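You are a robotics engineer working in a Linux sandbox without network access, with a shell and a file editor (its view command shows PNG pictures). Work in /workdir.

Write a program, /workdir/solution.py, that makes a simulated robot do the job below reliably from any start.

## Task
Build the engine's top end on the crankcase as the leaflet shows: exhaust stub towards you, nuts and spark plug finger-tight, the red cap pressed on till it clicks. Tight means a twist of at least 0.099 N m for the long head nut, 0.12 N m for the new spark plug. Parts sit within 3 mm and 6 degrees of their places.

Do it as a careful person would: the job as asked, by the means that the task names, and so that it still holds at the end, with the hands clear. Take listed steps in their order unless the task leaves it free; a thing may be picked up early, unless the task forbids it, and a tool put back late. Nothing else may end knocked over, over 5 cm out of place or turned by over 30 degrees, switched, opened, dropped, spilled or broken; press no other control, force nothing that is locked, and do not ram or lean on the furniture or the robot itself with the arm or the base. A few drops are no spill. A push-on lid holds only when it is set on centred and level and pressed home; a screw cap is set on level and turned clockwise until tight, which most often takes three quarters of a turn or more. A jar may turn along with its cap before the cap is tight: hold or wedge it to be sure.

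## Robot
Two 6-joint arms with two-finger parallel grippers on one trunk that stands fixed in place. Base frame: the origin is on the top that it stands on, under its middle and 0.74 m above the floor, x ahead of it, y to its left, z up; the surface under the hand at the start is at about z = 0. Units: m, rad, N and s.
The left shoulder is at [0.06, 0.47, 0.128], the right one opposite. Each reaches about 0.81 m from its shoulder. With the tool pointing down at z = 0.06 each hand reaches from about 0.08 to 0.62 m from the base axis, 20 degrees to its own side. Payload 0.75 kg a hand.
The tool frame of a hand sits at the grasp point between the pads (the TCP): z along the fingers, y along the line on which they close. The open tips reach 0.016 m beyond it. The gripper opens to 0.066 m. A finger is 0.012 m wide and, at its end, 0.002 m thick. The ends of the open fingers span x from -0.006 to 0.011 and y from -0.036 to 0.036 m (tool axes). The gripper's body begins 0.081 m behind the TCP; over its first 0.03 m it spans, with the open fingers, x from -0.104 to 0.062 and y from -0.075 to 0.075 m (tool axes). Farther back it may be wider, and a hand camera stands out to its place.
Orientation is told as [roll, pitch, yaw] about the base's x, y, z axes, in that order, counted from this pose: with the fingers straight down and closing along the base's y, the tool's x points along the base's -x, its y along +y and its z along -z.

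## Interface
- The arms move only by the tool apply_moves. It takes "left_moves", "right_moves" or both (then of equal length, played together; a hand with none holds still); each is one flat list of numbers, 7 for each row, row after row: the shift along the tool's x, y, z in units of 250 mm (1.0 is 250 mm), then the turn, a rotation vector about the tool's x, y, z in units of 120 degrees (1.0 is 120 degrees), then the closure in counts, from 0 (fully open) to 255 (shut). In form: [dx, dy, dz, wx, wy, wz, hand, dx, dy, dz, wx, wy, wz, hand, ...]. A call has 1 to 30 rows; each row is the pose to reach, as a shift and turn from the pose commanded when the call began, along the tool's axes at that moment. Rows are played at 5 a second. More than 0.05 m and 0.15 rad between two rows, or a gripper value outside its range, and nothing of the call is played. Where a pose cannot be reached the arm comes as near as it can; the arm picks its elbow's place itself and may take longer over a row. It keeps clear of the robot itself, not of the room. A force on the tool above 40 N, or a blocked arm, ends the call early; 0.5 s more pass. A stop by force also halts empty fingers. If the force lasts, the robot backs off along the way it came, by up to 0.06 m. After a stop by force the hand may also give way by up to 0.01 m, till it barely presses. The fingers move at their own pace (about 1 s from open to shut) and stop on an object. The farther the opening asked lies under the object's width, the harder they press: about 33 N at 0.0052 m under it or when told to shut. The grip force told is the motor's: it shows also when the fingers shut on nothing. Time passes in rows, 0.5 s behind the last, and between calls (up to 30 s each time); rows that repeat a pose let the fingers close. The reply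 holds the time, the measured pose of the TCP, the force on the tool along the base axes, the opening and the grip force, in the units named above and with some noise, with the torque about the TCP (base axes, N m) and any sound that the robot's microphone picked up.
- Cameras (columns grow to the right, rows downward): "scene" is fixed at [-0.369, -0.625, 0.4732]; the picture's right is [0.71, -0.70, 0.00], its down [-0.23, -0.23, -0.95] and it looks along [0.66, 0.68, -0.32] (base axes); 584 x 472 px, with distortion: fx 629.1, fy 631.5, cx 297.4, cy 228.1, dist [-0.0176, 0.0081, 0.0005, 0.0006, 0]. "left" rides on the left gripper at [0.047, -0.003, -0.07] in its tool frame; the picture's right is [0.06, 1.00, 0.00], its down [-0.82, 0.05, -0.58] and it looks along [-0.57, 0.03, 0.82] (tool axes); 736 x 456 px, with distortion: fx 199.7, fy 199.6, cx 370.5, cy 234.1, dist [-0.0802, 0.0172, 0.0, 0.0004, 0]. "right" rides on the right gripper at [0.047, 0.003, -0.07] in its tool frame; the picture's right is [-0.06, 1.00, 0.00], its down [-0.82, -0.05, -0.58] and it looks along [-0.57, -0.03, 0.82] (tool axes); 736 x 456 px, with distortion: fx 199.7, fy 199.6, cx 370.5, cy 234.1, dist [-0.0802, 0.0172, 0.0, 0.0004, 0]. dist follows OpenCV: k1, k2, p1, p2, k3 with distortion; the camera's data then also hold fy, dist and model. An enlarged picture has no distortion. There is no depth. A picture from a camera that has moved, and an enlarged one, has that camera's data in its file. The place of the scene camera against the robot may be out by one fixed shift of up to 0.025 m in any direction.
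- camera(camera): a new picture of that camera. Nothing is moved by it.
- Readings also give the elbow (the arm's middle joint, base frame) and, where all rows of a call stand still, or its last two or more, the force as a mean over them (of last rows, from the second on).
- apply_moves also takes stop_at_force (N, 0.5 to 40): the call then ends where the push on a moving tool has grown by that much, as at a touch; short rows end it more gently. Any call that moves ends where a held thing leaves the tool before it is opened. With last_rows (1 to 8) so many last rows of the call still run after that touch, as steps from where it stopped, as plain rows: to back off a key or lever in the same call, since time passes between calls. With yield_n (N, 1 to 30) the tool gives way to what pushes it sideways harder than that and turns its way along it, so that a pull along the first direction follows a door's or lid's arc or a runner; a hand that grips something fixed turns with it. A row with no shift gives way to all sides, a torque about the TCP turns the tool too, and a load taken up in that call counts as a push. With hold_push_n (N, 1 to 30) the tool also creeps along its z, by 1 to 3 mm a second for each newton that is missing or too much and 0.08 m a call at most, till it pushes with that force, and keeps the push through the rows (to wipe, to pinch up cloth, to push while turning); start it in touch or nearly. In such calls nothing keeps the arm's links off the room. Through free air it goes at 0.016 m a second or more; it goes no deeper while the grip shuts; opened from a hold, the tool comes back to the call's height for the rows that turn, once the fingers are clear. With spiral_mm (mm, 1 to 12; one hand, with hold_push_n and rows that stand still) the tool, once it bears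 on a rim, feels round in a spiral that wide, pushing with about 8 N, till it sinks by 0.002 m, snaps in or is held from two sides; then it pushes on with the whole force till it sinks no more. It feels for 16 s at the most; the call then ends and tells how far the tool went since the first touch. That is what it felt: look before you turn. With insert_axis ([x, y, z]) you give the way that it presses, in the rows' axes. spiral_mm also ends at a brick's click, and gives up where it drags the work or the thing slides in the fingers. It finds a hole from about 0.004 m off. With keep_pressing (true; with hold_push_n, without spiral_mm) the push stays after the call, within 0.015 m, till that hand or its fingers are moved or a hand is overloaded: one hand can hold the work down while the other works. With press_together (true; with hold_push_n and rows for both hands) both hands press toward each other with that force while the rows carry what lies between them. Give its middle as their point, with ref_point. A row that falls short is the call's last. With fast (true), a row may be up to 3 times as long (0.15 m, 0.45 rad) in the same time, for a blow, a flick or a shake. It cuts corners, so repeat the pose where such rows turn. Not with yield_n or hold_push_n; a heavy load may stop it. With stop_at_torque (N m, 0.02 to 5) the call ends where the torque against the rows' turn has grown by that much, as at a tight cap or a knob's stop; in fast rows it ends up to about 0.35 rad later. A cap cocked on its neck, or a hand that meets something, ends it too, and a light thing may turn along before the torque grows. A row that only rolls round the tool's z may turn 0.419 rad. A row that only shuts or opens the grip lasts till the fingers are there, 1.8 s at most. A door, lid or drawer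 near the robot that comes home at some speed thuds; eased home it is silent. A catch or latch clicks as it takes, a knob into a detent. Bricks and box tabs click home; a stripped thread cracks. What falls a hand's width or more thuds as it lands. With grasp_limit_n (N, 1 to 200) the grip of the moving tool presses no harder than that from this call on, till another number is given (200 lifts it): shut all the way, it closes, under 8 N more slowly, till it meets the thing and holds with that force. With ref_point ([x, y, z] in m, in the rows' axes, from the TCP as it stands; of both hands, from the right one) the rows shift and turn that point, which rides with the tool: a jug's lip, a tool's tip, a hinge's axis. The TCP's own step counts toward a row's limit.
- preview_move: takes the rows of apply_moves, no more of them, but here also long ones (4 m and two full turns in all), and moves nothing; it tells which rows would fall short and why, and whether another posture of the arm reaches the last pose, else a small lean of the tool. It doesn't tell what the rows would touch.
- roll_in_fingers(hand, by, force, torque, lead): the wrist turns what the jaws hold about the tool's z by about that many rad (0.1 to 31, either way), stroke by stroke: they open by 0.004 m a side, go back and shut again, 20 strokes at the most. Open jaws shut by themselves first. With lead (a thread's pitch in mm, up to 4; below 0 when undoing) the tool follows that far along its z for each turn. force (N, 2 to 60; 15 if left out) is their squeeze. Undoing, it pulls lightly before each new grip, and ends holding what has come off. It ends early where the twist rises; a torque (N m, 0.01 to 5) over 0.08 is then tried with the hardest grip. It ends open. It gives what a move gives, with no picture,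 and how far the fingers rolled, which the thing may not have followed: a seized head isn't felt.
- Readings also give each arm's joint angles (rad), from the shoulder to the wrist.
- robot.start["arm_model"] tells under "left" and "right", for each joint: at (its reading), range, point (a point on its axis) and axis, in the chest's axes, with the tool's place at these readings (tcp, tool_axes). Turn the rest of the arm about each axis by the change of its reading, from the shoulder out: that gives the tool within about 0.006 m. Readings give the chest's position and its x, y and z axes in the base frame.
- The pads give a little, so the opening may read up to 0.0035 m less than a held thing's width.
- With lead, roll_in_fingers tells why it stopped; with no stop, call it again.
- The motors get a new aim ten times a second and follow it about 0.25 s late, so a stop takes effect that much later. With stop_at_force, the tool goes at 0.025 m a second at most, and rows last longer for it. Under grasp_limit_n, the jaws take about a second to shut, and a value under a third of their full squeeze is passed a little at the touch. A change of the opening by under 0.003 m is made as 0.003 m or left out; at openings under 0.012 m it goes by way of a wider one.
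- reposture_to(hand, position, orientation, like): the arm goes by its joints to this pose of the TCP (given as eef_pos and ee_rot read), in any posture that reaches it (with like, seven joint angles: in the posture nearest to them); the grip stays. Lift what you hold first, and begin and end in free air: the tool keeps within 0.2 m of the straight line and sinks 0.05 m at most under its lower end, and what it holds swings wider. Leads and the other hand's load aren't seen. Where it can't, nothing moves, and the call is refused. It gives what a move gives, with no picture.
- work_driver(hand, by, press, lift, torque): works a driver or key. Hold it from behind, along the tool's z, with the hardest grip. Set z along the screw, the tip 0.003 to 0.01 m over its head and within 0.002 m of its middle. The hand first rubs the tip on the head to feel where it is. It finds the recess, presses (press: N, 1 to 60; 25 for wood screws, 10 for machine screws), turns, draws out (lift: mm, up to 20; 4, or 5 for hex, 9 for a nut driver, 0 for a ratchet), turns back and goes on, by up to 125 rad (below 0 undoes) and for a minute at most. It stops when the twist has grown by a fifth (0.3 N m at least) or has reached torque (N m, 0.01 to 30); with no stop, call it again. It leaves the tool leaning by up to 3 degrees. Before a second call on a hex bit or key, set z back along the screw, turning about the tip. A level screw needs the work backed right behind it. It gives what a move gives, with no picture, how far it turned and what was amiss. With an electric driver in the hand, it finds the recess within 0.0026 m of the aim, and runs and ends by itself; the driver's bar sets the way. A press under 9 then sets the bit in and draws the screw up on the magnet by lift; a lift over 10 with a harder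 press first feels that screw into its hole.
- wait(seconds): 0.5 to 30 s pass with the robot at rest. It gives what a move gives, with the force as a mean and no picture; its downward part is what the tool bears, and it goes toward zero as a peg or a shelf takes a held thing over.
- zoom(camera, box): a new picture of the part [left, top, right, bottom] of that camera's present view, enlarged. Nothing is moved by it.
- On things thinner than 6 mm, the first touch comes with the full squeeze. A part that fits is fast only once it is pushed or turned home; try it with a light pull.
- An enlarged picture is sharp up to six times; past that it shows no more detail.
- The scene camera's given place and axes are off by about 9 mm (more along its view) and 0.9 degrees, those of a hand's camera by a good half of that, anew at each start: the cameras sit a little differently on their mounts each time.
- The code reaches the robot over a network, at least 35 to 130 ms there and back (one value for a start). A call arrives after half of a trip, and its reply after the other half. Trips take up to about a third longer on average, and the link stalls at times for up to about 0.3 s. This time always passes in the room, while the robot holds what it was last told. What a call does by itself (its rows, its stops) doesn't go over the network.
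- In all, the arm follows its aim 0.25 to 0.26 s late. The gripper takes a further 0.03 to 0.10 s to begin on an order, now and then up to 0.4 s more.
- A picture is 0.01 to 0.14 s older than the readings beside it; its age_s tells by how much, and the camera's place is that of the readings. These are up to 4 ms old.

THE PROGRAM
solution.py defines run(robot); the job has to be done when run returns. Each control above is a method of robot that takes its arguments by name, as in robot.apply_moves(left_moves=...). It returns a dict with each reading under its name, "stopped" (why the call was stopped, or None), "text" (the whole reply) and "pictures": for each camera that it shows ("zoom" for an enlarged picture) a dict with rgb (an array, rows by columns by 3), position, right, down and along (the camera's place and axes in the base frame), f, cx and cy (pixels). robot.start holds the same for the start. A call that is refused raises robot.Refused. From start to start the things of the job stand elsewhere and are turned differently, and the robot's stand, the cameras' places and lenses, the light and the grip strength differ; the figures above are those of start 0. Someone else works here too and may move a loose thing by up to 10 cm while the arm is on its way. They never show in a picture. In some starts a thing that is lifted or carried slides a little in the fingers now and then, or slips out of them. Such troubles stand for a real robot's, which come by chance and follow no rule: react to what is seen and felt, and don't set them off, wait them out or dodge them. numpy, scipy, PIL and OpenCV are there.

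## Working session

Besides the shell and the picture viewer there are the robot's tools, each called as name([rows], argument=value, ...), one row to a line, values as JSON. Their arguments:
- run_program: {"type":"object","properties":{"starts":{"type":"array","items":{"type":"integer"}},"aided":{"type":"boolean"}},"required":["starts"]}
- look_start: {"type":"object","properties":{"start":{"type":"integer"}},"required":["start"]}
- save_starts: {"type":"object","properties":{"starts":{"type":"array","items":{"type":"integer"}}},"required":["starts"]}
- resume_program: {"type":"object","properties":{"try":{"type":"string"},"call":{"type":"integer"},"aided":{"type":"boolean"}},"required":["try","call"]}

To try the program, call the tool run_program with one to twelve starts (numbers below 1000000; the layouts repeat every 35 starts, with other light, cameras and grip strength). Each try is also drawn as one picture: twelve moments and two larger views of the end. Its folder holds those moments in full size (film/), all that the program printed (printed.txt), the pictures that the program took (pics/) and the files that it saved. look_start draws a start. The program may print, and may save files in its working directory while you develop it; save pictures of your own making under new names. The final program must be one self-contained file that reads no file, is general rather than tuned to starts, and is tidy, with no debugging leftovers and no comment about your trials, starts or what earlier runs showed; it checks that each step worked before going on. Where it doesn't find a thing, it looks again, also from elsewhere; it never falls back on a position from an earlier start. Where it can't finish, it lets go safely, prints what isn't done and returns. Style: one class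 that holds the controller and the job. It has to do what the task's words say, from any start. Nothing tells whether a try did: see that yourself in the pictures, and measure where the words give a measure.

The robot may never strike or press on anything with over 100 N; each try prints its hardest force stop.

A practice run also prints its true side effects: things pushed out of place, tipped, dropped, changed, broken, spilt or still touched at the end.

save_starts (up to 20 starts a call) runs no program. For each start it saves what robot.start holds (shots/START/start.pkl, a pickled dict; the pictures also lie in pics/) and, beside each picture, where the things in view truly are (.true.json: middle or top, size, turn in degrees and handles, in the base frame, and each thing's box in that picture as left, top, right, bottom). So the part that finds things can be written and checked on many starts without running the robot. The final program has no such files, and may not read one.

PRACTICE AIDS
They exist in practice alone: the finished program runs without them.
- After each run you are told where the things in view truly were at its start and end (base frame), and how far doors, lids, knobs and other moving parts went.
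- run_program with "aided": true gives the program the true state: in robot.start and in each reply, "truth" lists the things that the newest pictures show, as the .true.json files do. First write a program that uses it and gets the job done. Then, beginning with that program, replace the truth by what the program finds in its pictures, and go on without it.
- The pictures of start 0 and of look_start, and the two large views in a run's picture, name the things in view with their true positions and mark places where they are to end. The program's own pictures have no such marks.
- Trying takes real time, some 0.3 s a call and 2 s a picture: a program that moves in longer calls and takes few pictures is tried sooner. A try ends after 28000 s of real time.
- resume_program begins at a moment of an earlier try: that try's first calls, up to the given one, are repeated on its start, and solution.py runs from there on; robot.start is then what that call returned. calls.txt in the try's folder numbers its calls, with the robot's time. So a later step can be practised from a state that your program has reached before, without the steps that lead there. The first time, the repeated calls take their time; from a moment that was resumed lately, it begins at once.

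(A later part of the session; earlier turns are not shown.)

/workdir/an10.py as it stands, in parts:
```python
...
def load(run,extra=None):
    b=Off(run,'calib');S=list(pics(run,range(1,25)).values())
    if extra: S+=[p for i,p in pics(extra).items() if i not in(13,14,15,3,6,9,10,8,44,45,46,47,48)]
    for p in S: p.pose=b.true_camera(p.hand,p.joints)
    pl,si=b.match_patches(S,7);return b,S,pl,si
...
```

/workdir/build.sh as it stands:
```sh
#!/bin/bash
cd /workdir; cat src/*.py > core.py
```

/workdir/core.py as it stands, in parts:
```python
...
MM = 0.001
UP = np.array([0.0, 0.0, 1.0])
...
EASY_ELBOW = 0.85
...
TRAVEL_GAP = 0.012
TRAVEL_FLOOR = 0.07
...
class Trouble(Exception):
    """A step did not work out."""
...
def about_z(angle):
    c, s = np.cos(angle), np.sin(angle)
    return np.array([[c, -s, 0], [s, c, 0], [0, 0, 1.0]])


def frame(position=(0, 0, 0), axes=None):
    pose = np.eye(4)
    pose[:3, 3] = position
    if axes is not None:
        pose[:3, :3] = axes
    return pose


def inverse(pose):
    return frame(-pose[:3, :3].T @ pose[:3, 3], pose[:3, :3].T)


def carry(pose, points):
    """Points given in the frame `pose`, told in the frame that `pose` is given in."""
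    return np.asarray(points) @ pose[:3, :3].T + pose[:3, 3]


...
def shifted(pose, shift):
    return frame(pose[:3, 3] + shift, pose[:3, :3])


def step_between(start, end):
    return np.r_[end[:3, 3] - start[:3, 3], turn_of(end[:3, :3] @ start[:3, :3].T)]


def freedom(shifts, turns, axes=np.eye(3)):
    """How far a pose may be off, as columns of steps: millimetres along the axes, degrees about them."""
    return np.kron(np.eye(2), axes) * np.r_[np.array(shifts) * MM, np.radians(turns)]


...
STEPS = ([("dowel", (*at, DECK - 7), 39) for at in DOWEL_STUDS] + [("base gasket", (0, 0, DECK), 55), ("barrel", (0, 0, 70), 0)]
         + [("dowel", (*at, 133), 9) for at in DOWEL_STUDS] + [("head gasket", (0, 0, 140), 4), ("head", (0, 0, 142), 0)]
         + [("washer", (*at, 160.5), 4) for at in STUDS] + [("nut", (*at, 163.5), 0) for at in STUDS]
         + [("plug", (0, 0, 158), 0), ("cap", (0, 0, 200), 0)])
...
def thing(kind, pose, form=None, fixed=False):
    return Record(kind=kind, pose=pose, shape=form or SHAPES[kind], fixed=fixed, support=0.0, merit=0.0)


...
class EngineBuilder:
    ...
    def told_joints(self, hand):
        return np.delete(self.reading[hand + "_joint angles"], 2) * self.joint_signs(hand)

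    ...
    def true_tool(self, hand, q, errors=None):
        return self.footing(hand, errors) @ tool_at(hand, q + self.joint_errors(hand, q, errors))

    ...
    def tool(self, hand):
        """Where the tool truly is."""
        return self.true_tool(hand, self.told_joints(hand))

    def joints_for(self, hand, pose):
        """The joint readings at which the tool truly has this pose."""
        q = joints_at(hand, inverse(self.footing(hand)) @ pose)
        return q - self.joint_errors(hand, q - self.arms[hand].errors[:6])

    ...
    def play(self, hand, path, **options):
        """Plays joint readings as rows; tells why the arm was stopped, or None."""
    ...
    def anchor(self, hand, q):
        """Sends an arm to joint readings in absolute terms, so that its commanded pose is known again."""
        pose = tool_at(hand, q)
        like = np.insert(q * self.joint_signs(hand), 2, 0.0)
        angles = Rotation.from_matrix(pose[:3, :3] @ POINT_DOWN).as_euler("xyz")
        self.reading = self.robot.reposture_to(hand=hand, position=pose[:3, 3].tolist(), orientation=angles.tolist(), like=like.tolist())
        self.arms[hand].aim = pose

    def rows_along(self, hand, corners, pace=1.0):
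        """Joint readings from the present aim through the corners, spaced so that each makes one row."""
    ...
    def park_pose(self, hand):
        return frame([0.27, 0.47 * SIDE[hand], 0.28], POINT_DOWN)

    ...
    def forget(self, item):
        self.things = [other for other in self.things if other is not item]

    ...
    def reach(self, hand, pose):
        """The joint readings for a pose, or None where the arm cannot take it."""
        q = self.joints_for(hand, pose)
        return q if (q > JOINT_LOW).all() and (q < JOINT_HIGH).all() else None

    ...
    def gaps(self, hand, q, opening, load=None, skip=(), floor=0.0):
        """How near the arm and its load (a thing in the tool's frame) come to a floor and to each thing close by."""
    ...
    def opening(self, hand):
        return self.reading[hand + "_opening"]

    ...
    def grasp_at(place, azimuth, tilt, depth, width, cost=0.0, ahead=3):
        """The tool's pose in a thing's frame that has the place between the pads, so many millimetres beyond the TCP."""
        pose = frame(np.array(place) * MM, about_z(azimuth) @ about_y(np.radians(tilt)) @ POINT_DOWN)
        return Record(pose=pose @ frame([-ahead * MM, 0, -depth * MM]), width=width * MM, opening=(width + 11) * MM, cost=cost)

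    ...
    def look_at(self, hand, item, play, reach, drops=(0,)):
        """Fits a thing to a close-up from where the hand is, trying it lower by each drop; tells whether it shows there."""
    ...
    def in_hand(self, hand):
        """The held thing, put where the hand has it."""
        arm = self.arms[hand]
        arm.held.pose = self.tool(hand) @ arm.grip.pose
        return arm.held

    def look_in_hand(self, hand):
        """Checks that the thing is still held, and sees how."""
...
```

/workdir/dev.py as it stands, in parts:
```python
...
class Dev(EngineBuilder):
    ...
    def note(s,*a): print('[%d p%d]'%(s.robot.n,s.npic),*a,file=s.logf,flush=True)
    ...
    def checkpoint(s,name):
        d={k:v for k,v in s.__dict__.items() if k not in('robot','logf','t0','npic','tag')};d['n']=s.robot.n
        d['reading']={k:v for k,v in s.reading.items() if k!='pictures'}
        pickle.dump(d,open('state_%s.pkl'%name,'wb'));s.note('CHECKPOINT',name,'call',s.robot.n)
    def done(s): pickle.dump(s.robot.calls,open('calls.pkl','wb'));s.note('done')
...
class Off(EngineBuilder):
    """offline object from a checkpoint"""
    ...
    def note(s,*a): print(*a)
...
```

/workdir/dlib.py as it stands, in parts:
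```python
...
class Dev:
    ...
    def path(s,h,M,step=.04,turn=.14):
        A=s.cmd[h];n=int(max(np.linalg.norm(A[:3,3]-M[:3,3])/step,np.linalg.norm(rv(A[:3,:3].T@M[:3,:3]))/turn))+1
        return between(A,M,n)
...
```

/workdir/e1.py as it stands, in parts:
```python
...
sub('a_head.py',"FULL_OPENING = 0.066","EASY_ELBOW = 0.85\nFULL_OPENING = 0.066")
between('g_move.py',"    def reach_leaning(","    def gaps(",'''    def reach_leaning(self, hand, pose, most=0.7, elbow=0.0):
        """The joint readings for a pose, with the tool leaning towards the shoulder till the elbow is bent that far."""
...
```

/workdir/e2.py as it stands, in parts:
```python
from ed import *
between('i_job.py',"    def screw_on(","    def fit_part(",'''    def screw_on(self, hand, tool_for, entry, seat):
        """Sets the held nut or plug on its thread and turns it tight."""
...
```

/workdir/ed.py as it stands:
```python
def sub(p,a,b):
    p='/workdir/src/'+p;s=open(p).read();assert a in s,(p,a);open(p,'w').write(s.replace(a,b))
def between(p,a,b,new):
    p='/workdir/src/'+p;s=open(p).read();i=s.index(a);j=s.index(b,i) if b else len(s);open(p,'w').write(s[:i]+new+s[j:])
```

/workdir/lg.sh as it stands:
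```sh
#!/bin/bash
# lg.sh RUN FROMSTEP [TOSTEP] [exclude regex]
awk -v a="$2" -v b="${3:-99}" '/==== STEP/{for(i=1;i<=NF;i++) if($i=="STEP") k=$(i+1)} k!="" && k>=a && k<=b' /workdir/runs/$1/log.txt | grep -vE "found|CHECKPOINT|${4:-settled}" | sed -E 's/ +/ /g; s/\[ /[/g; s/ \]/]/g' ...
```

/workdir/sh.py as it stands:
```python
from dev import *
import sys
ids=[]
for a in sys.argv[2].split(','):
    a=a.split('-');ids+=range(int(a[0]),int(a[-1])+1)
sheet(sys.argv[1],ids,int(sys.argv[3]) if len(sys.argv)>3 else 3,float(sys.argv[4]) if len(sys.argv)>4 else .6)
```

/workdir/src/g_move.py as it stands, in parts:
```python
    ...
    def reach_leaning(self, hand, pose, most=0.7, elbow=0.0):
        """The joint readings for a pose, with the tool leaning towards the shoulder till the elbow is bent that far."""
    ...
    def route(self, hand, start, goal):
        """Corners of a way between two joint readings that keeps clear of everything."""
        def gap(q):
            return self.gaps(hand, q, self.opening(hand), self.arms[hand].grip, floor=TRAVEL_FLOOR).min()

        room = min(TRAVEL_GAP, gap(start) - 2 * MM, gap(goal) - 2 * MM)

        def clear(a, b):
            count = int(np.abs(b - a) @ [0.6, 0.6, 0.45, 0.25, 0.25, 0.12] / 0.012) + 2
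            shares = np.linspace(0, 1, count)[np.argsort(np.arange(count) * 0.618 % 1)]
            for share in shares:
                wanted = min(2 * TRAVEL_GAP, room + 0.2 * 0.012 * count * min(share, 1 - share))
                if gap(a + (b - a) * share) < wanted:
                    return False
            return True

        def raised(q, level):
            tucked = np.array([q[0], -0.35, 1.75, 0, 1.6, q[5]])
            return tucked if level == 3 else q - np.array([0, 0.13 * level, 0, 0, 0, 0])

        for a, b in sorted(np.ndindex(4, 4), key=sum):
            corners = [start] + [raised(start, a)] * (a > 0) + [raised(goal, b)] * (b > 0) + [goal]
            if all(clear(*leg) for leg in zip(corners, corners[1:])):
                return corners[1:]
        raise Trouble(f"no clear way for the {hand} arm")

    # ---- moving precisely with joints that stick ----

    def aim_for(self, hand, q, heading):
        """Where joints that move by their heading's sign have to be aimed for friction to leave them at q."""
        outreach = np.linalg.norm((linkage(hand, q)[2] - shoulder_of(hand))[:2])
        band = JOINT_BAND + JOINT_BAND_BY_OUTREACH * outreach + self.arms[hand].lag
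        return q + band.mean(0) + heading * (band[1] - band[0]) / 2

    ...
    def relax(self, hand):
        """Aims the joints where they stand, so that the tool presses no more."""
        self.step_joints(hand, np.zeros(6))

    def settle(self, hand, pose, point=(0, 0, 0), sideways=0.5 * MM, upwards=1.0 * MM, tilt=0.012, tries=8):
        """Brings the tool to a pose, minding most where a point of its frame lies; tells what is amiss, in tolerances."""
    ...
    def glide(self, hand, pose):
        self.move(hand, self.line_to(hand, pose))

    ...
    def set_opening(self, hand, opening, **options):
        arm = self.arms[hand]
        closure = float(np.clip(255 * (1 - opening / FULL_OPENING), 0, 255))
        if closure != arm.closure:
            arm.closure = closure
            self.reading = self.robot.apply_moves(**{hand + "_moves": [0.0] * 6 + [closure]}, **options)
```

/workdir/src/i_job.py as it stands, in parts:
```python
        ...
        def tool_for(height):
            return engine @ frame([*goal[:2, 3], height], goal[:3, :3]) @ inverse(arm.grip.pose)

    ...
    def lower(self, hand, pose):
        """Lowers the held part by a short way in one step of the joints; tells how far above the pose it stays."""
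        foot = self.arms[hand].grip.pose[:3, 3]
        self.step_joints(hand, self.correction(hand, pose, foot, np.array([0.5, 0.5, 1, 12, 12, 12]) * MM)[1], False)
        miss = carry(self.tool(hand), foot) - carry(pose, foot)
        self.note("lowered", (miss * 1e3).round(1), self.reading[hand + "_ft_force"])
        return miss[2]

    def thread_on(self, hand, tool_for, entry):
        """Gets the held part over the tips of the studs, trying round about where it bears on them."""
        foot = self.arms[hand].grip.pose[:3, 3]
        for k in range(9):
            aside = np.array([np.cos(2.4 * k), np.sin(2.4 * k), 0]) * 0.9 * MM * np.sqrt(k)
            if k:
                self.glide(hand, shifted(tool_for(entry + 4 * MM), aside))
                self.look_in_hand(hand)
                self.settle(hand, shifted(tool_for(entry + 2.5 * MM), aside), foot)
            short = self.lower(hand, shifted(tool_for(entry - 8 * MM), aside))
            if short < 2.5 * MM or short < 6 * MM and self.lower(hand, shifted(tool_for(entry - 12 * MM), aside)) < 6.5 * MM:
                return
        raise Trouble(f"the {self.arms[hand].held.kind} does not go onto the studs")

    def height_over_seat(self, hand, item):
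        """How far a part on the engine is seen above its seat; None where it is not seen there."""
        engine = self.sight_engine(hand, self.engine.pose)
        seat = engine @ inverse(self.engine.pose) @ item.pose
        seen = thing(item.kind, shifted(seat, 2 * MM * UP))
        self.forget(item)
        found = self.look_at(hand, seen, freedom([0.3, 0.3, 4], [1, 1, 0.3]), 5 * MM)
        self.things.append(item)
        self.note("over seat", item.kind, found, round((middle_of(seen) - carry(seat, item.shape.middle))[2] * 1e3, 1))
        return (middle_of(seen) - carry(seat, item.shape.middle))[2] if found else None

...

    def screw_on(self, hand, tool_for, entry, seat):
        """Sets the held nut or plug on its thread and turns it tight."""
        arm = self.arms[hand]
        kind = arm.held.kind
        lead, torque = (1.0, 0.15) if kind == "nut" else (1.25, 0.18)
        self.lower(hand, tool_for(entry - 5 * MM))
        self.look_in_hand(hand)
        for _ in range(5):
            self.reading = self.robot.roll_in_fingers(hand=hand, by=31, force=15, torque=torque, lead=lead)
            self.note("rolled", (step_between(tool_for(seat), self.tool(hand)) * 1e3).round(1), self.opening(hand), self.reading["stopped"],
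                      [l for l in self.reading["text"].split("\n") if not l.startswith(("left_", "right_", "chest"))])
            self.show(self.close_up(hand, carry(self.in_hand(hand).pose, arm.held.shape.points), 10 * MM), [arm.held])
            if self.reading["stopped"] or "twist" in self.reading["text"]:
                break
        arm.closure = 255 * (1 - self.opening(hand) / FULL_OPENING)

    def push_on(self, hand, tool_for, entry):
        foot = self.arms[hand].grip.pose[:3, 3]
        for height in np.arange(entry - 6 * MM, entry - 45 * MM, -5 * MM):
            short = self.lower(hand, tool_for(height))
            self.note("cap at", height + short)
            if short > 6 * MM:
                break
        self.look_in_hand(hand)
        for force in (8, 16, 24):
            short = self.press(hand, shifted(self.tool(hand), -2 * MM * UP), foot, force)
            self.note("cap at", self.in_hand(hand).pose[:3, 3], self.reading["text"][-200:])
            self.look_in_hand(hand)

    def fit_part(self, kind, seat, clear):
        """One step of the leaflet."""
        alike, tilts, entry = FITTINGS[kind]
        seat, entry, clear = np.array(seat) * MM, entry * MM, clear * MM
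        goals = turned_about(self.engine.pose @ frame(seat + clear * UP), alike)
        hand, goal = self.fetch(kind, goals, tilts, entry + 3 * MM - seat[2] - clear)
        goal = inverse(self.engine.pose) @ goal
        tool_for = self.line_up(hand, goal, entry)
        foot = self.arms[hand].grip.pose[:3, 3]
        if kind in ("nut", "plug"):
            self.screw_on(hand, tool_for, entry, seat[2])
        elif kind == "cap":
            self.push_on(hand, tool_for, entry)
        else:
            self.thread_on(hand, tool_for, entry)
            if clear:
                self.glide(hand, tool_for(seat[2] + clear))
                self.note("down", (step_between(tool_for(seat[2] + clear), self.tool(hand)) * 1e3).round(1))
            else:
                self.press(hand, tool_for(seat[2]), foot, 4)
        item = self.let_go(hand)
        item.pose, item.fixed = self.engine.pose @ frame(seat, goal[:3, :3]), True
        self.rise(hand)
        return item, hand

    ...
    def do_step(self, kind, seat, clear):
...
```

View /workdir/v/a.png

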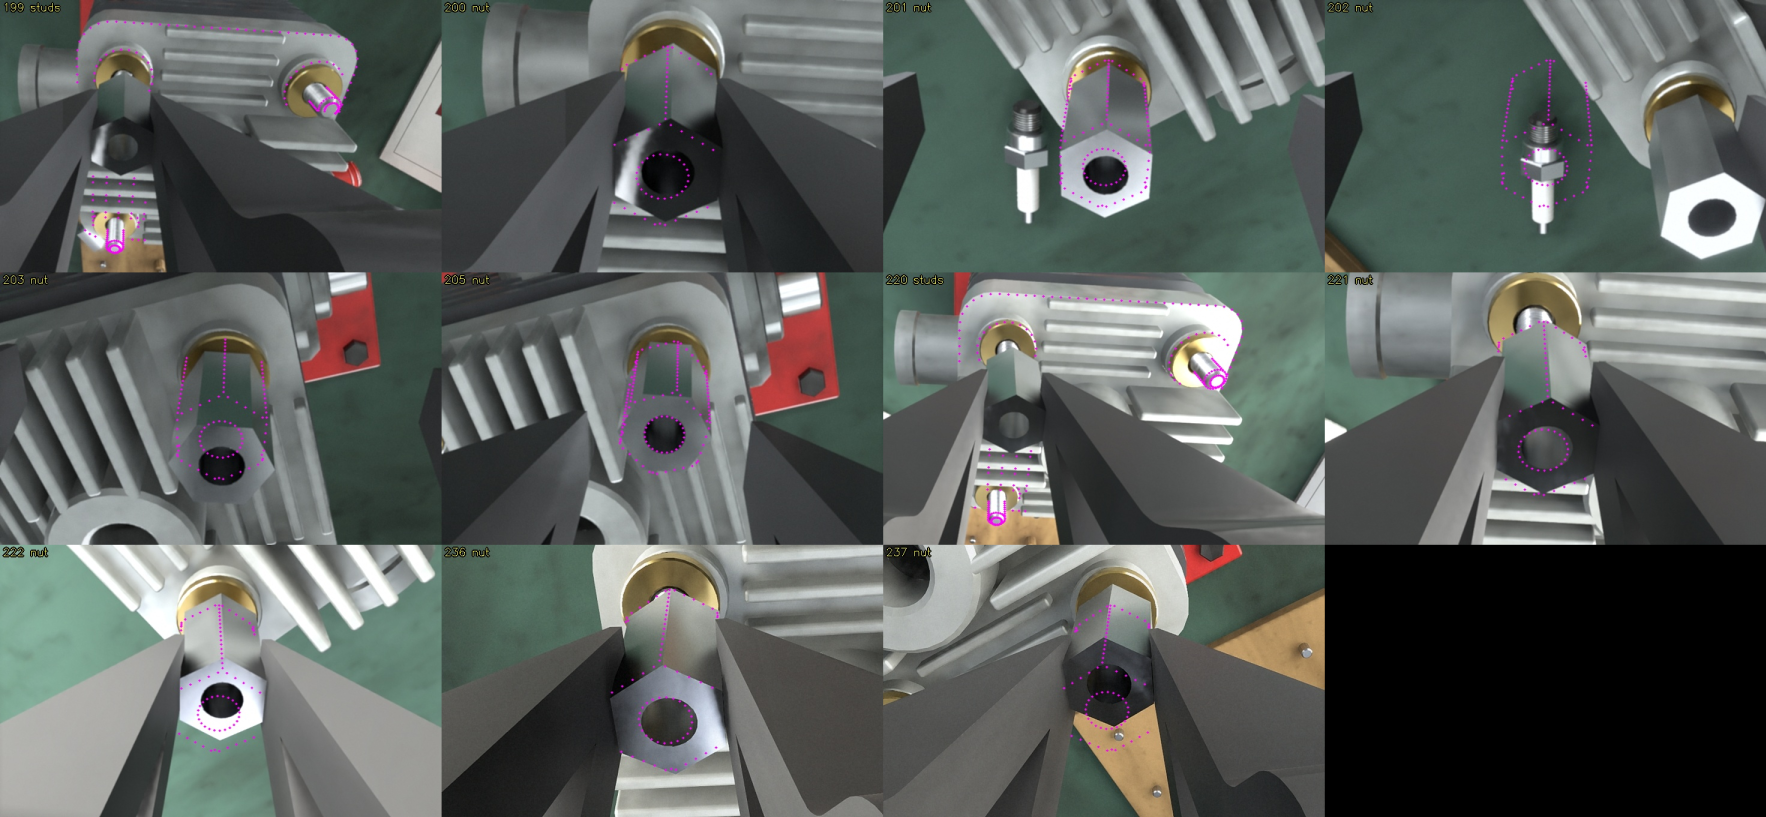

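```bash
cd /workdir; W=200 ./lg.sh 024_start14 7 7 "settled|\^|self\.|File" | head; grep -A12 Traceback runs/024_start14/log.txt | grep -E "File" | cut -c1-80;  grep -E "File" runs/024_start14/log.txt | tail -8 | cut -c1-80; W=200 ./lg.sh 024_start14 4 4 | head -5; W=200 ./lg.sh 024_start0 4 4 | head -5
cat > an42.py <<'E'
from dev import *
def dbg(run,cp,call,hand,goal,grip=None,forget=None):
    b=Off(run,cp);C={c['n']:c for c in pickle.load(open(f'runs/{run}/calls.pkl','rb'))}
    b.reading=C[call]['reply']
    if forget:
        it=[t for t in b.things if t.kind==forget][0];b.forget(it)
        b.arms[hand].grip=thing(forget,inverse(b.grasp_at([0,0,25],0,0,10,31).pose))
    q=b.told_joints(hand);goal=b.reach(hand,b.park_pose(hand)) if goal is None else goal
    print(run,q.round(2),b.tool(hand)[:3,3].round(3),b.opening(hand))
    g=lambda q:b.gaps(hand,q,b.opening(hand),b.arms[hand].grip,floor=TRAVEL_FLOOR)
    for nm,e in (('goal',goal),('r1',q-[0,.13,0,0,0,0]),('r2',q-[0,.26,0,0,0,0]),('tuck',np.array([q[0],-.35,1.75,0,1.6,q[5]]))):
        print(nm,[(round(g(q+(e-q)*s).min()*1e3),int(g(q+(e-q)*s).argmin())) for s in np.linspace(0,1,12)])
    print([t.kind for t in b.things if t.kind=='foreign'],g(goal).round(3))
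dbg('024_start14','s6',453,'left',None,forget='head')
dbg('024_start14','s3',302,'left',None)
dbg('024_start0','s3',294,'left',None)
E
python an42.py
```

```text
[438 p123] ==== STEP 7 ('head', (0, 0, 142), 0)
[441 p124] examine head [0.66] True [0.3521 0.0563 0.016]
[441 p124] plan head left 1.51 14 [-0.85 0.71 1.16 -0.26 1.39 -1.14] [-1.29 0.38 1.23 0.24 1.47 1.8]
[445 p125] look head [0.59] [1. 0.6 -0.3 0. 0. -0.6]
[447 p126] look head [0.61] [0.3 -0.5 -0. 0. 0. -0.7]
[451 p127] look head [0.61] [-0.2 0.2 -0.4 0. 0. -1.]
[452 p127] closed 0.0316 [-0.3 0.5 0.9 0.2 -1.6 3.1]
[453 p127] TROUBLE no clear way for the left arm
[455 p127] Traceback (most recent call last):
 raise Trouble(f"no clear way for the {hand} arm")
  File "/workdir/core.py", line 1750, in do_step
  File "/workdir/core.py", line 1697, in fit_part
  File "/workdir/core.py", line 1579, in line_up
  File "/workdir/core.py", line 1233, in travel
  File "/workdir/core.py", line 1191, in route
  File "solution.py", line 8, in run
  File "/workdir/core.py", line 1759, in do_step
  File "/workdir/core.py", line 1723, in recover
  File "/workdir/core.py", line 1731, in put_aside
  File "/workdir/core.py", line 1191, in route
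  File "solution.py", line 8, in run
  File "/workdir/core.py", line 1759, in do_step
  File "/workdir/core.py", line 1723, in recover
  File "/workdir/core.py", line 1731, in put_aside
  File "/workdir/core.py", line 1498, in set_down
  File "/workdir/core.py", line 1233, in travel
  File "/workdir/core.py", line 1191, in route
[297 p92] ==== STEP 4 ('dowel', (-28, 28, 133), 9)
[301 p93] examine dowel [0.56, 0.56, 0.23, 0.2, 0.22, 0.21, 0.21, 0.22] True [0.0991 -0.0789 0.0069]
[301 p93] plan dowel left 2.72 288 [-1.4 0.79 1.05 -0.29 1.29 1.52] [-1.2 0.15 1.61 -0.04 1.13 0.09]
[303 p93] TROUBLE no clear way for the left arm
[309 p94] examine dowel [0.47, 0.47, 0.16, 0.15, 0.17, 0.22, 0.18, 0.17] True [0.1394 -0.1736 0.0079]
[291 p90] ==== STEP 4 ('dowel', (-28, 28, 133), 9)
[294 p91] examine dowel [0.46, 0.47, 0.19, 0.19, 0.2, 0.18, 0.21, 0.22] True [0.3576 0.0345 0.007]
[294 p91] plan dowel left 4.04 168 [-0.87 0.88 0.89 -0.23 1.54 -0.87] [-1.25 0.44 1.19 0.2 1.36 2.11]
[295 p91] TROUBLE no clear way for the left arm
[303 p92] examine dowel [0.04, 0.03, 0.03, 0.03, 0.03, 0.03, 0.03, 0.03] True [0.2736 -0.2856 0.0154]
024_start14 [-0.85  0.65  0.97 -0.25  1.63 -1.2 ] [0.36  0.058 0.118] 0.0316
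goal [(4, 0), (33, 0), (59, 0), (82, 2), (105, 0), (124, 0), (140, 0), (153, 0), (163, 0), (170, 0), (174, 0), (175, 0)]
r1 [(4, 0), (11, 0), (17, 0), (18, 4), (18, 4), (18, 4), (18, 4), (18, 4), (18, 4), (18, 4), (21, 4), (21, 4)]
r2 [(4, 0), (17, 0), (18, 4), (18, 4), (18, 4), (21, 4), (21, 5), (28, 3), (27, 3), (27, 3), (32, 3), (40, 3)]
tuck [(4, 0), (17, 4), (15, 4), (19, 5), (25, 3), (35, 3), (52, 3), (143, 0), (155, 0), (163, 0), (167, 0), (169, 0)]
['foreign', 'foreign', 'foreign'] [0.175 0.37 ]
024_start14 [-0.   -0.47  1.83 -0.01  1.79 -0.04] [0.27  0.469 0.283] 0.0212
goal [(197, 0), (197, 0), (196, 0), (196, 0), (196, 0), (196, 0), (195, 0), (195, 0), (195, 0), (195, 0), (194, 0), (194, 0)]
r1 [(197, 0), (199, 0), (202, 0), (204, 0), (206, 0), (209, 0), (211, 0), (213, 0), (216, 0), (218, 0), (220, 0), (222, 0)]
r2 [(197, 0), (202, 0), (206, 0), (211, 0), (216, 0), (220, 0), (224, 0), (228, 0), (233, 0), (237, 0), (241, 0), (244, 0)]
tuck [(197, 0), (197, 0), (197, 0), (197, 0), (196, 0), (196, 0), (196, 0), (196, 0), (196, 0), (196, 0), (196, 0), (196, 0)]
['foreign', 'foreign', 'foreign'] [0.194 0.37 ]Traceback (most recent call last):
  File "/workdir/an42.py", line 16, in <module>
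    dbg('024_start0','s3',294,'left',None)
    ~~~^^^^^^^^^^^^^^^^^^^^^^^^^^^^^^^^^^^
  File "/workdir/an42.py", line 8, in dbg
    q=b.told_joints(hand);goal=b.reach(hand,b.park_pose(hand)) if goal is None else goal
  File "/workdir/core.py", line 421, in told_joints
    return np.delete(self.reading[hand + "_joint angles"], 2) * self.joint_signs(hand)
                     ~~~~~~~~~~~~^^^^^^^^^^^^^^^^^^^^^^^^
KeyError: 'left_joint angles'
```

```bash
cd /workdir; cat > e3.py <<'E'
from ed import *
between('g_move.py',"        room = min(TRAVEL_GAP","    # ---- moving precisely",'''        room = min(TRAVEL_GAP, gap(start) - 2 * MM, gap(goal) - 2 * MM)

        def clear(a, b, ample):
            count = int(np.abs(b - a) @ [0.6, 0.6, 0.45, 0.25, 0.25, 0.12] / 0.012) + 2
            shares = np.linspace(0, 1, count)[np.argsort(np.arange(count) * 0.618 % 1)]
            return all(gap(a + (b - a) * share) >= min(ample, room + 0.1 * ample * count * min(share, 1 - share)) for share in shares)

        def ways_up(q):
            higher = [self.reach_leaning(hand, shifted(self.true_tool(hand, q), rise * UP), elbow=EASY_ELBOW) for rise in (0.04, 0.1, 0.16)]
            return [[]] + [[above] for above in higher if above is not None] + [[np.array([q[0], -0.35, 1.75, 0, 1.6, q[5]])]]

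        ups, downs = ways_up(start), ways_up(goal)
        for ample in (2 * TRAVEL_GAP, TRAVEL_GAP, TRAVEL_GAP / 2):
            for a, b in sorted(np.ndindex(len(ups), len(downs)), key=sum):
                corners = [start, *ups[a], *downs[b], goal]
                if all(clear(*leg, ample) for leg in zip(corners, corners[1:])):
                    return corners[1:]
        raise Trouble(f"no clear way for the {hand} arm")

''')
between('i_job.py',"    def screw_on(","    def push_on(",'''    def twist(self, hand, pose, angle, **options):
        """Rolls the tool about its own z from a pose, so far or till something stops it."""
        q = self.told_joints(hand)
        aim = self.aim_for(hand, self.joints_for(hand, pose), np.r_[np.zeros(5), 1])
        aim[5] = q[5]
        stopped = self.play(hand, self.rows_along(hand, [aim + np.r_[np.zeros(5), angle]]), **options)
        self.note("twist", round(angle, 2), round(self.told_joints(hand)[5] - q[5], 3), round(self.opening(hand) * 1e3, 1),
                  (step_between(pose, self.tool(hand))[:3] * 1e3).round(1), self.reading[hand + "_wrist_torque"], self.reading[hand + "_ft_force"],
                  [l[:60] for l in self.reading["text"].split("\\n") if not l.startswith(("left_", "right_", "chest"))])
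        return stopped

    def screw_on(self, hand, tool_for, entry, seat):
        """Sets the held nut or plug on its thread and turns it tight."""
        arm = self.arms[hand]
        self.thread_on(hand, tool_for, entry, 5 * MM)
        for depth in (7, 9, 11):
            self.lower(hand, tool_for(entry - depth * MM))
        self.look_in_hand(hand)
        item = self.in_hand(hand)
        pose = tool_for(seat + 2 * MM)
        for stroke in range(12):
            room = 2.7 - self.told_joints(hand)[5]
            stopped = None
            for _ in range(int(room / (np.pi / 3))):
                stopped = self.twist(hand, pose, np.pi / 3, stop_at_torque=0.2)
                if stopped:
                    break
            self.relax(hand)
            item = self.in_hand(hand)
            self.set_opening(hand, arm.width + 10 * MM)
            self.things.append(item)
            held, arm.held = arm.held, None
            self.look_at(hand, item, freedom([1, 1, 2], [0, 0, 5]), 3 * MM)
            self.note("nut at", (carry(inverse(self.engine.pose), item.pose[:3, 3]) * 1e3).round(1), stopped)
            self.forget(item)
            arm.held = held
            if stopped:
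                self.checkpoint("stop%d" % self.robot.n)
                break
            q = self.joints_for(hand, pose)
            q[5] = self.told_joints(hand)[5] - 5 * np.pi / 3
            self.anchor(hand, self.aim_for(hand, q, 0))
            self.settle(hand, self.true_tool(hand, q), arm.grip.pose[:3, 3])
            self.set_opening(hand, 0)
            item.pose = frame(item.pose[:3, 3], self.tool(hand)[:3, :3] @ arm.grip.pose[:3, :3])
            arm.grip.pose = inverse(self.tool(hand)) @ item.pose

''')
between('i_job.py',"    def thread_on(","    def height_over_seat(",'''    def thread_on(self, hand, tool_for, entry, depth=8 * MM):
        """Gets the held part over the tips of the studs, trying round about where it bears on them."""
        foot = self.arms[hand].grip.pose[:3, 3]
        for k in range(9):
            aside = np.array([np.cos(2.4 * k), np.sin(2.4 * k), 0]) * 0.9 * MM * np.sqrt(k)
            if k:
                self.glide(hand, shifted(tool_for(entry + 4 * MM), aside))
                self.look_in_hand(hand)
                self.settle(hand, shifted(tool_for(entry + 2.5 * MM), aside), foot)
            short = self.lower(hand, shifted(tool_for(entry - depth), aside))
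            if short < depth - 5.5 * MM or self.lower(hand, shifted(tool_for(entry - depth - 4 * MM), aside)) < depth + 0.5 * MM:
                return
        raise Trouble(f"the {self.arms[hand].held.kind} does not go onto the studs")

''')
sub('i_job.py',"""        goal = inverse(self.engine.pose) @ goal
""","""        if kind in ("nut", "plug"):
            goal = goal @ frame(axes=about_z(self.joints_for(hand, goal @ inverse(self.arms[hand].grip.pose))[5] + 2.6))
        goal = inverse(self.engine.pose) @ goal
""")
E
python e3.py; ./build.sh; cat > solution.py <<'E'
import sys; sys.path.insert(0,'/workdir')
from dev import *
def run(robot):
    b=Dev(robot,'/workdir/runs/024_start1/state_s11.pkl')
    try:
        for k,step in list(enumerate(STEPS))[12:13]:
            b.note('==== STEP',k,step);b.do_step(*step);b.checkpoint('s%d'%k)
    except Exception: b.note(traceback.format_exc())
    b.robot.camera(camera='scene')
    b.done()
E
grep -n "CHECKPOINT s11" runs/024_start*/log.txt
```

```text
runs/024_start0/log.txt:422:[701 p207] CHECKPOINT s11 call 701
runs/024_start1/log.txt:377:[617 p186] CHECKPOINT s11 call 617
```

resume_program(try="024_start1", call=617)

```text
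start 1: the program ran to its end; ended at 1071 s after 163 calls; force stops 0; side effects: none; picture: runs/025_start1/film.png
truly, at the start (base frame, m): grey base gasket middle [0.207, 0.34, 0.016], turned -94.0 degrees; copper head gasket middle [0.391, 0.396, 0.016], turned -121.0 degrees; black cylinder barrel middle [0.374, 0.252, 0.035], turned -179.0 degrees; finned cylinder head middle [0.106, 0.041, 0.015], turned -88.0 degrees; hollow dowel middle [0.173, 0.039, 0.007], turned 158.0 degrees; thick washer middle [0.305, -0.052, 0.021], turned -87.0 degrees; hollow dowel middle [0.411, 0.043, 0.007], turned 113.0 degrees; thick washer middle [0.308, -0.096, 0.021], turned -87.0 degrees; hollow dowel middle [0.416, 0.072, 0.007], turned -134.0 degrees; thick washer middle [0.31, -0.14, 0.021], turned -87.0 degrees; hollow dowel middle [0.216, 0.119, 0.007], turned -67.0 degrees; thick washer middle [0.313, -0.184, 0.021], turned -87.0 degrees; long head nut middle [0.225, -0.278, 0.007], turned -103.0 degrees; long head nut middle [0.305, -0.247, 0.007], turned -85.0 degrees; long head nut middle [0.246, -0.105, 0.016], turned 106.0 degrees; long head nut middle [0.571, -0.106, 0.007], turned -101.0 degrees
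truly, at the end (base frame, m): grey base gasket middle [0.295, 0.07, 0.069], turned -1.0 degrees; copper head gasket middle [0.296, 0.07, 0.14], turned 90.0 degrees; black cylinder barrel middle [0.28, 0.07, 0.104], turned -90.0 degrees; finned cylinder head middle [0.295, 0.071, 0.156], turned -90.0 degrees; hollow dowel middle [0.267, 0.098, 0.068], turned -49.0 degrees; thick washer middle [0.323, 0.042, 0.16], turned -22.0 degrees; hollow dowel middle [0.267, 0.098, 0.139], turned 171.0 degrees; thick washer middle [0.267, 0.042, 0.16], turned -14.0 degrees; hollow dowel middle [0.323, 0.042, 0.068], turned 136.0 degrees; thick washer middle [0.267, 0.098, 0.16], turned -151.0 degrees; hollow dowel middle [0.323, 0.042, 0.139], turned -159.0 degrees; thick washer middle [0.323, 0.098, 0.16], turned -127.0 degrees; long head nut middle [0.225, -0.278, 0.007], turned -103.0 degrees; long head nut middle [0.267, 0.098, 0.174], turned 45.0 degrees; long head nut middle [0.246, -0.104, 0.016], turned 164.0 degrees; long head nut middle [0.571, -0.106, 0.007], turned -101.0 degrees
```

```bash
cd /workdir; W=230 ./lg.sh 025_start1 12 12 "plan|settled" | tail -n +12 | sed "s/'t: [0-9.]*'//" | head -80
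```

```text
[654 p9] look nut [0.64] [-0.3 0. -0.6 0. 0. 1.7]
[655 p9] closed 0.0122 [0.1 -0.5 -0.1 0.8 0.1 -1.2]
[658 p10] look nut [0.7, 0.57, 0.67, 0.49] [-0.6 -0.4 -0.4 4.9 0.3 -0.6]
[659 p11] studs 0.44 [-0.4 0.3 0.3 3.2 -1. -1.7]
[665 p12] look nut [0.73, 0.58, 0.71, 0.51] [-0.7 -0.3 -0.5 0.3 0.9 -4.6]
[666 p13] studs 0.47 [-0.6 -0.3 -0.6 1.9 -1. -0.]
[669 p13] lowered [0.6 -0.7 2.] [5.6, -12.3, 9.1]
[670 p13] lowered [0.9 -1.1 5.9] [6.0, -10.4, 11.5]
[672 p14] look nut [0.79, 0.62, 0.81, 0.6] [-0.7 0.4 -2.4 -10.9 1.9 -1.8]
[681 p14] lowered [-0.9 1.2 7.3] [3.8, -5.6, 7.6]
[682 p14] lowered [-0.2 -0. 10.9] [2.0, -4.8, 20.3]
[684 p15] look nut [0.79, 0.68, 0.69, 0.5] [-0.6 0.1 -0.1 33.9 -1.7 -1.9]
[686 p15] lowered [0.6 0.3 1.1] [5.6, -11.0, 7.9]
[687 p15] lowered [0.7 0.4 4.5] [6.0, -11.0, 11.1]
[688 p15] lowered [0.5 -1.1 2.7] [7.2, -13.6, 10.0]
[689 p15] lowered [0.5 -1. 4.8] [7.9, -12.3, 10.6]
[690 p15] lowered [1.4 -0.9 7.] [1.2, -4.0, 15.5]
[691 p16] look nut [0.75, 0.63, 0.65, 0.34] [-0.7 0.2 -0.1 14.4 7.1 -4.]
[692 p16] twist 1.05 1.042 12.2 [0.5 -0.1 3.2] [-0.48, -0.09, 0.04] [-3.9, 9.3, -11.3] [, "left joints allow a turn about the tool's z of: [4.538, -1.3"]
[693 p16] twist 1.05 1.042 12.2 [0.8 0.1 3.2] [-0.01, 0.2, 0.02] [3.8, -5.9, 2.4] [, "left joints allow a turn about the tool's z of: [3.491, -2.4"]
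[694 p16] twist 1.05 1.038 12.2 [0.8 0.1 3.2] [0.12, 0.32, 0.05] [3.4, -3.5, -0.1] [, "left joints allow a turn about the tool's z of: [2.443, -3.4"]
[695 p16] twist 1.05 1.039 12.2 [0.8 0.1 3.2] [0.27, 0.35, 0.09] [3.2, -3.7, -0.5] [, "left joints allow a turn about the tool's z of: [1.396, -4.5"]
[696 p16] twist 1.05 1.038 12.2 [1. -0.2 3.2] [0.14, 0.26, 0.07] [1.4, -2.4, -2.9] [, "left joints allow a turn about the tool's z of: [0.349, -5.5"]
[699 p17] look nut [0.8] [-0.5 -0.4 -0.6 -0. 0. 3.4]
[699 p17] nut at [-28.2 27. 167.7] None
[705 p17] twist 1.05 1.042 12.2 [1.8 0.3 0.8] [0.26, 0.08, 0.05] [5.5, -6.5, -0.3] [, "left joints allow a turn about the tool's z of: [4.538, -1.3"]
[706 p17] twist 1.05 1.04 12.2 [2.1 -0.6 0.2] [-0.03, 0.07, 0.05] [1.3, -0.4, -3.9] [, "left joints allow a turn about the tool's z of: [3.491, -2.4"]
[707 p17] twist 1.05 1.042 12.2 [0.3 -1.8 -0.1] [-0.46, -0.12, 0.01] [4.1, -6.1, 0.0] [, "left joints allow a turn about the tool's z of: [2.443, -3.4"]
[708 p17] twist 1.05 1.043 12.2 [-0.1 -0.9 -0.1] [-0.37, -0.27, 0.07] [-4.4, 4.7, -4.5] [, "left joints allow a turn about the tool's z of: [1.396, -4.5"]
[709 p17] twist 1.05 1.041 12.2 [-0.5 -0.2 -0.1] [-0.34, -0.03, 0.02] [3.1, -5.0, 0.3] [, "left joints allow a turn about the tool's z of: [0.349, -5.5"]
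[712 p18] look nut [0.82] [-0.6 -0.5 -0.2 -0. -0. -6.]
[712 p18] nut at [-28.6 26.7 166.7] None
[716 p18] twist 1.05 1.042 12.2 [1.3 0. 0.8] [0.15, 0.03, 0.05] [3.6, -4.1, -0.1] [, "left joints allow a turn about the tool's z of: [4.538, -1.3"]
[717 p18] twist 1.05 1.04 12.2 [1.2 -0.7 0.8] [0.23, 0.03, 0.05] [4.8, -7.7, 0.4] [, "left joints allow a turn about the tool's z of: [3.491, -2.4"]
[718 p18] twist 1.05 1.043 12.2 [0.6 -1.5 0.8] [-0.05, -0.05, 0.0] [3.7, -6.3, 0.4] [, "left joints allow a turn about the tool's z of: [2.443, -3.4"]
[719 p18] twist 1.05 1.041 12.2 [-0. -1.2 0.8] [-0.45, -0.14, 0.02] [-3.4, 5.6, -6.6] [, "left joints allow a turn about the tool's z of: [1.396, -4.5"]
[720 p18] twist 1.05 1.042 12.2 [0.4 -0.2 -0.1] [-0.33, -0.37, 0.03] [-1.5, 4.3, -3.8] [, "left joints allow a turn about the tool's z of: [0.349, -5.5"]
[723 p19] look nut [0.84] [-1. 0.1 0.1 0. 0. -2.2]
[723 p19] nut at [-28. 26.9 166.] None
[726 p19] twist 1.05 1.042 12.2 [1.6 0.2 0.8] [0.23, 0.06, 0.05] [1.8, -1.4, -0.8] [, "left joints allow a turn about the tool's z of: [4.538, -1.3"]
[727 p19] twist 1.05 1.042 12.2 [1.9 -0.3 0.8] [0.14, -0.05, 0.03] [1.5, -0.6, 0.2] [, "left joints allow a turn about the tool's z of: [3.491, -2.4"]
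[728 p19] twist 1.05 1.038 12.2 [0.8 -0.9 0.8] [-0.37, -0.1, 0.05] [2.4, -3.2, -1.1] [, "left joints allow a turn about the tool's z of: [2.443, -3.4"]
[729 p19] twist 1.05 1.037 12.2 [0.1 -1.3 -0.1] [-0.47, -0.09, 0.02] [1.4, -1.5, -0.1] [, "left joints allow a turn about the tool's z of: [1.571, -4.5"]
[730 p19] twist 1.05 1.043 12.2 [0.4 -0.2 -0.1] [-0.34, -0.33, 0.03] [-0.9, 0.6, -0.8] [, "left joints allow a turn about the tool's z of: [0.524, -5.5"]
[733 p20] look nut [0.83] [-0.7 -0.4 -0.1 -0. 0. -4.2]
[733 p20] nut at [-28. 27. 165.] None
[736 p20] twist 1.05 1.041 12.2 [1.6 0.2 0.8] [0.24, -0.03, 0.03] [1.0, -0.4, -0.6] [, "left joints allow a turn about the tool's z of: [4.712, -1.3"]
[737 p20] twist 1.05 1.036 12.2 [1.2 -0.7 0.8] [0.11, 0.2, 0.04] [3.2, -3.7, 0.0] [, "left joints allow a turn about the tool's z of: [3.665, -2.4"]
[738 p20] twist 1.05 1.039 12.2 [0.4 -1.1 0.8] [-0.37, -0.13, 0.02] [0.0, -0.9, 0.1] [, "left joints allow a turn about the tool's z of: [2.618, -3.4"]
[739 p20] twist 1.05 1.044 12.2 [0.3 -1. 0.8] [-0.32, -0.35, 0.04] [0.6, -1.3, 0.0] [, "left joints allow a turn about the tool's z of: [1.571, -4.3"]
[740 p20] twist 1.05 1.042 12.2 [0.3 -0. 0.2] [-0.03, 0.01, 0.03] [-0.6, -0.3, 0.1] [, "left joints allow a turn about the tool's z of: [0.524, -5.4"]
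[743 p21] look nut [0.85] [-1. -0.4 -0. -0. -0. -4.1]
[743 p21] nut at [-28. 27.1 164.4] None
[746 p21] twist 1.05 1.043 12.2 [1.6 0.2 0.8] [0.23, 0.0, 0.03] [1.3, -1.0, 0.8] [, "left joints allow a turn about the tool's z of: [4.712, -1.2"]
[747 p21] twist 1.05 1.04 12.2 [1.2 -0.7 0.8] [0.15, 0.24, 0.08] [2.3, -3.0, -0.4] [, "left joints allow a turn about the tool's z of: [3.665, -2.2"]
[748 p21] twist 1.05 1.037 12.2 [1.2 -0.7 0.8] [-0.21, -0.06, 0.0] [4.8, -7.9, -0.4] [, "left joints allow a turn about the tool's z of: [2.618, -3.3"]
[749 p21] twist 1.05 1.042 12.2 [-0. -1.2 0.8] [-0.2, -0.22, 0.05] [0.9, -5.4, 0.5] [, "left joints allow a turn about the tool's z of: [1.571, -4.3"]
[750 p21] twist 1.05 1.039 12.2 [0.4 -0. 0.8] [-0.12, -0.05, 0.05] [-0.2, 0.7, 0.0] [, "left joints allow a turn about the tool's z of: [0.524, -5.4"]
[753 p22] look nut [0.83] [-1.6 -0.9 -0.2 0. -0. -1.2]
[753 p22] nut at [-28.6 26.6 164.2] None
[758 p22] twist 1.05 1.039 12.2 [0.9 0.3 -0.2] [0.3, -0.02, 0.05] [1.5, -2.9, -0.8] [, "left joints allow a turn about the tool's z of: [4.712, -1.2"]
[759 p22] twist 1.05 1.038 12.2 [1.1 -0.2 -1.] [-0.08, 0.13, 0.02] [0.4, 0.5, -3.7] [, "left joints allow a turn about the tool's z of: [3.665, -2.2"]
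[760 p22] twist 1.05 1.04 12.2 [1.2 -0.7 -0.4] [-0.46, -0.18, -0.01] [-1.1, 1.0, -2.8] [, "left joints allow a turn about the tool's z of: [2.618, -3.3"]
[761 p22] twist 1.05 1.039 12.2 [0.2 -0.7 -0.4] [-0.49, -0.11, 0.02] [-0.3, 2.6, -3.9] [, "left joints allow a turn about the tool's z of: [1.571, -4.3"]
[762 p22] twist 1.05 1.038 12.2 [0.7 0.1 -1.3] [-0.16, -0.15, 0.01] [-0.4, 0.3, -0.9] [, "left joints allow a turn about the tool's z of: [0.524, -5.4"]
[765 p23] look nut [0.77] [-1.4 0.1 0. 0. -0. -11.7]
[765 p23] nut at [-28. 26.8 164.] None
[769 p23] twist 1.05 1.035 12.2 [1.2 -0.3 0.2] [0.25, -0.04, 0.14] [1.8, -2.3, 0.5] [, "left joints allow a turn about the tool's z of: [4.712, -1.2"]
[770 p23] twist 1.05 1.04 12.4 [-3.1 1.1 -0.4] [-0.23, -0.11, 0.08] [0.6, -5.1, 5.8] [, "left joints allow a turn about the tool's z of: [3.665, -2.2"]
[771 p23] stopped left stopped in row 5 (left hand): the torque grew by the amount asked; the commanded pose is now the measured one
[771 p23] twist 1.05 0.521 11.3 [-3.9 4.2 0.5] [-0.35, -0.12, -0.08] [1.1, 0.7, -0.2] [, "left joints allow a turn about the tool's z of: [3.142, -2.7", 'stopped in row 5 (left hand): the torque grew by the amount ']
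[774 p24] look nut [0.29] [1.2 -0.8 2.8 -0. -0. 58.8]
[774 p24] nut at [-32.6 33.4 167.2] stopped in row 5 (left hand): the torque grew by the amount asked; the commanded pose is now the measured one
[778 p25] studs 0.42 [0.4 0.4 -0.9 -0.7 0.6 -5.6]
[779 p26] look nut [0.33] [-0.1 0. -1.7 6.1 -5.1 -0.9]
[779 p26] over seat nut True 0.3
[780 p26] done
```

```bash
cd /workdir
ls -la --time-style=full-iso runs/025_start1/ | cut -c30- | head -20; tail -3 runs/025_start1/calls.txt | cut -c1-200; grep -n "^76[3-9]" runs/025_start1/calls.txt | cut -c1-120; python sh.py 025_start1 13-16,22-26 3 .6
```

```text
4096 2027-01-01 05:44:42.807693880 +0000 .
4096 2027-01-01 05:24:39.575643130 +0000 ..
3902 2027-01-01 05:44:17.132861945 +0000 calls.pkl
7347 1970-01-01 00:00:00.000000000 +0000 calls.txt
1465 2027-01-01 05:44:14.802802639 +0000 calls_full.txt
4096 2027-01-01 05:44:42.791693880 +0000 film
9463 1970-01-01 00:00:00.000000000 +0000 film.png
0913 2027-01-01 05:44:17.132861945 +0000 log.txt
4096 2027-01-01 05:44:16.347692764 +0000 o
4096 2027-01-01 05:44:16.319692763 +0000 p
4096 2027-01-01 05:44:17.122581178 +0000 pics
   0 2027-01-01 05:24:39.858097683 +0000 printed.txt
 375 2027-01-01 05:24:39.580306925 +0000 solution.py
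1964 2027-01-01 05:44:16.353011328 +0000 state_s12.pkl
1820 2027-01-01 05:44:12.650310269 +0000 state_stop774.pkl
778 1070.2 s zoom
779 1070.4 s zoom
780 1070.5 s camera
763:763 1050.6 s reposture_to
764:764 1052.0 s apply_moves
765:765 1052.1 s zoom
766:766 1056.7 s reposture_to
767:767 1057.5 s reposture_to
768:768 1058.6 s apply_moves
769:769 1060.8 s apply_moves
```

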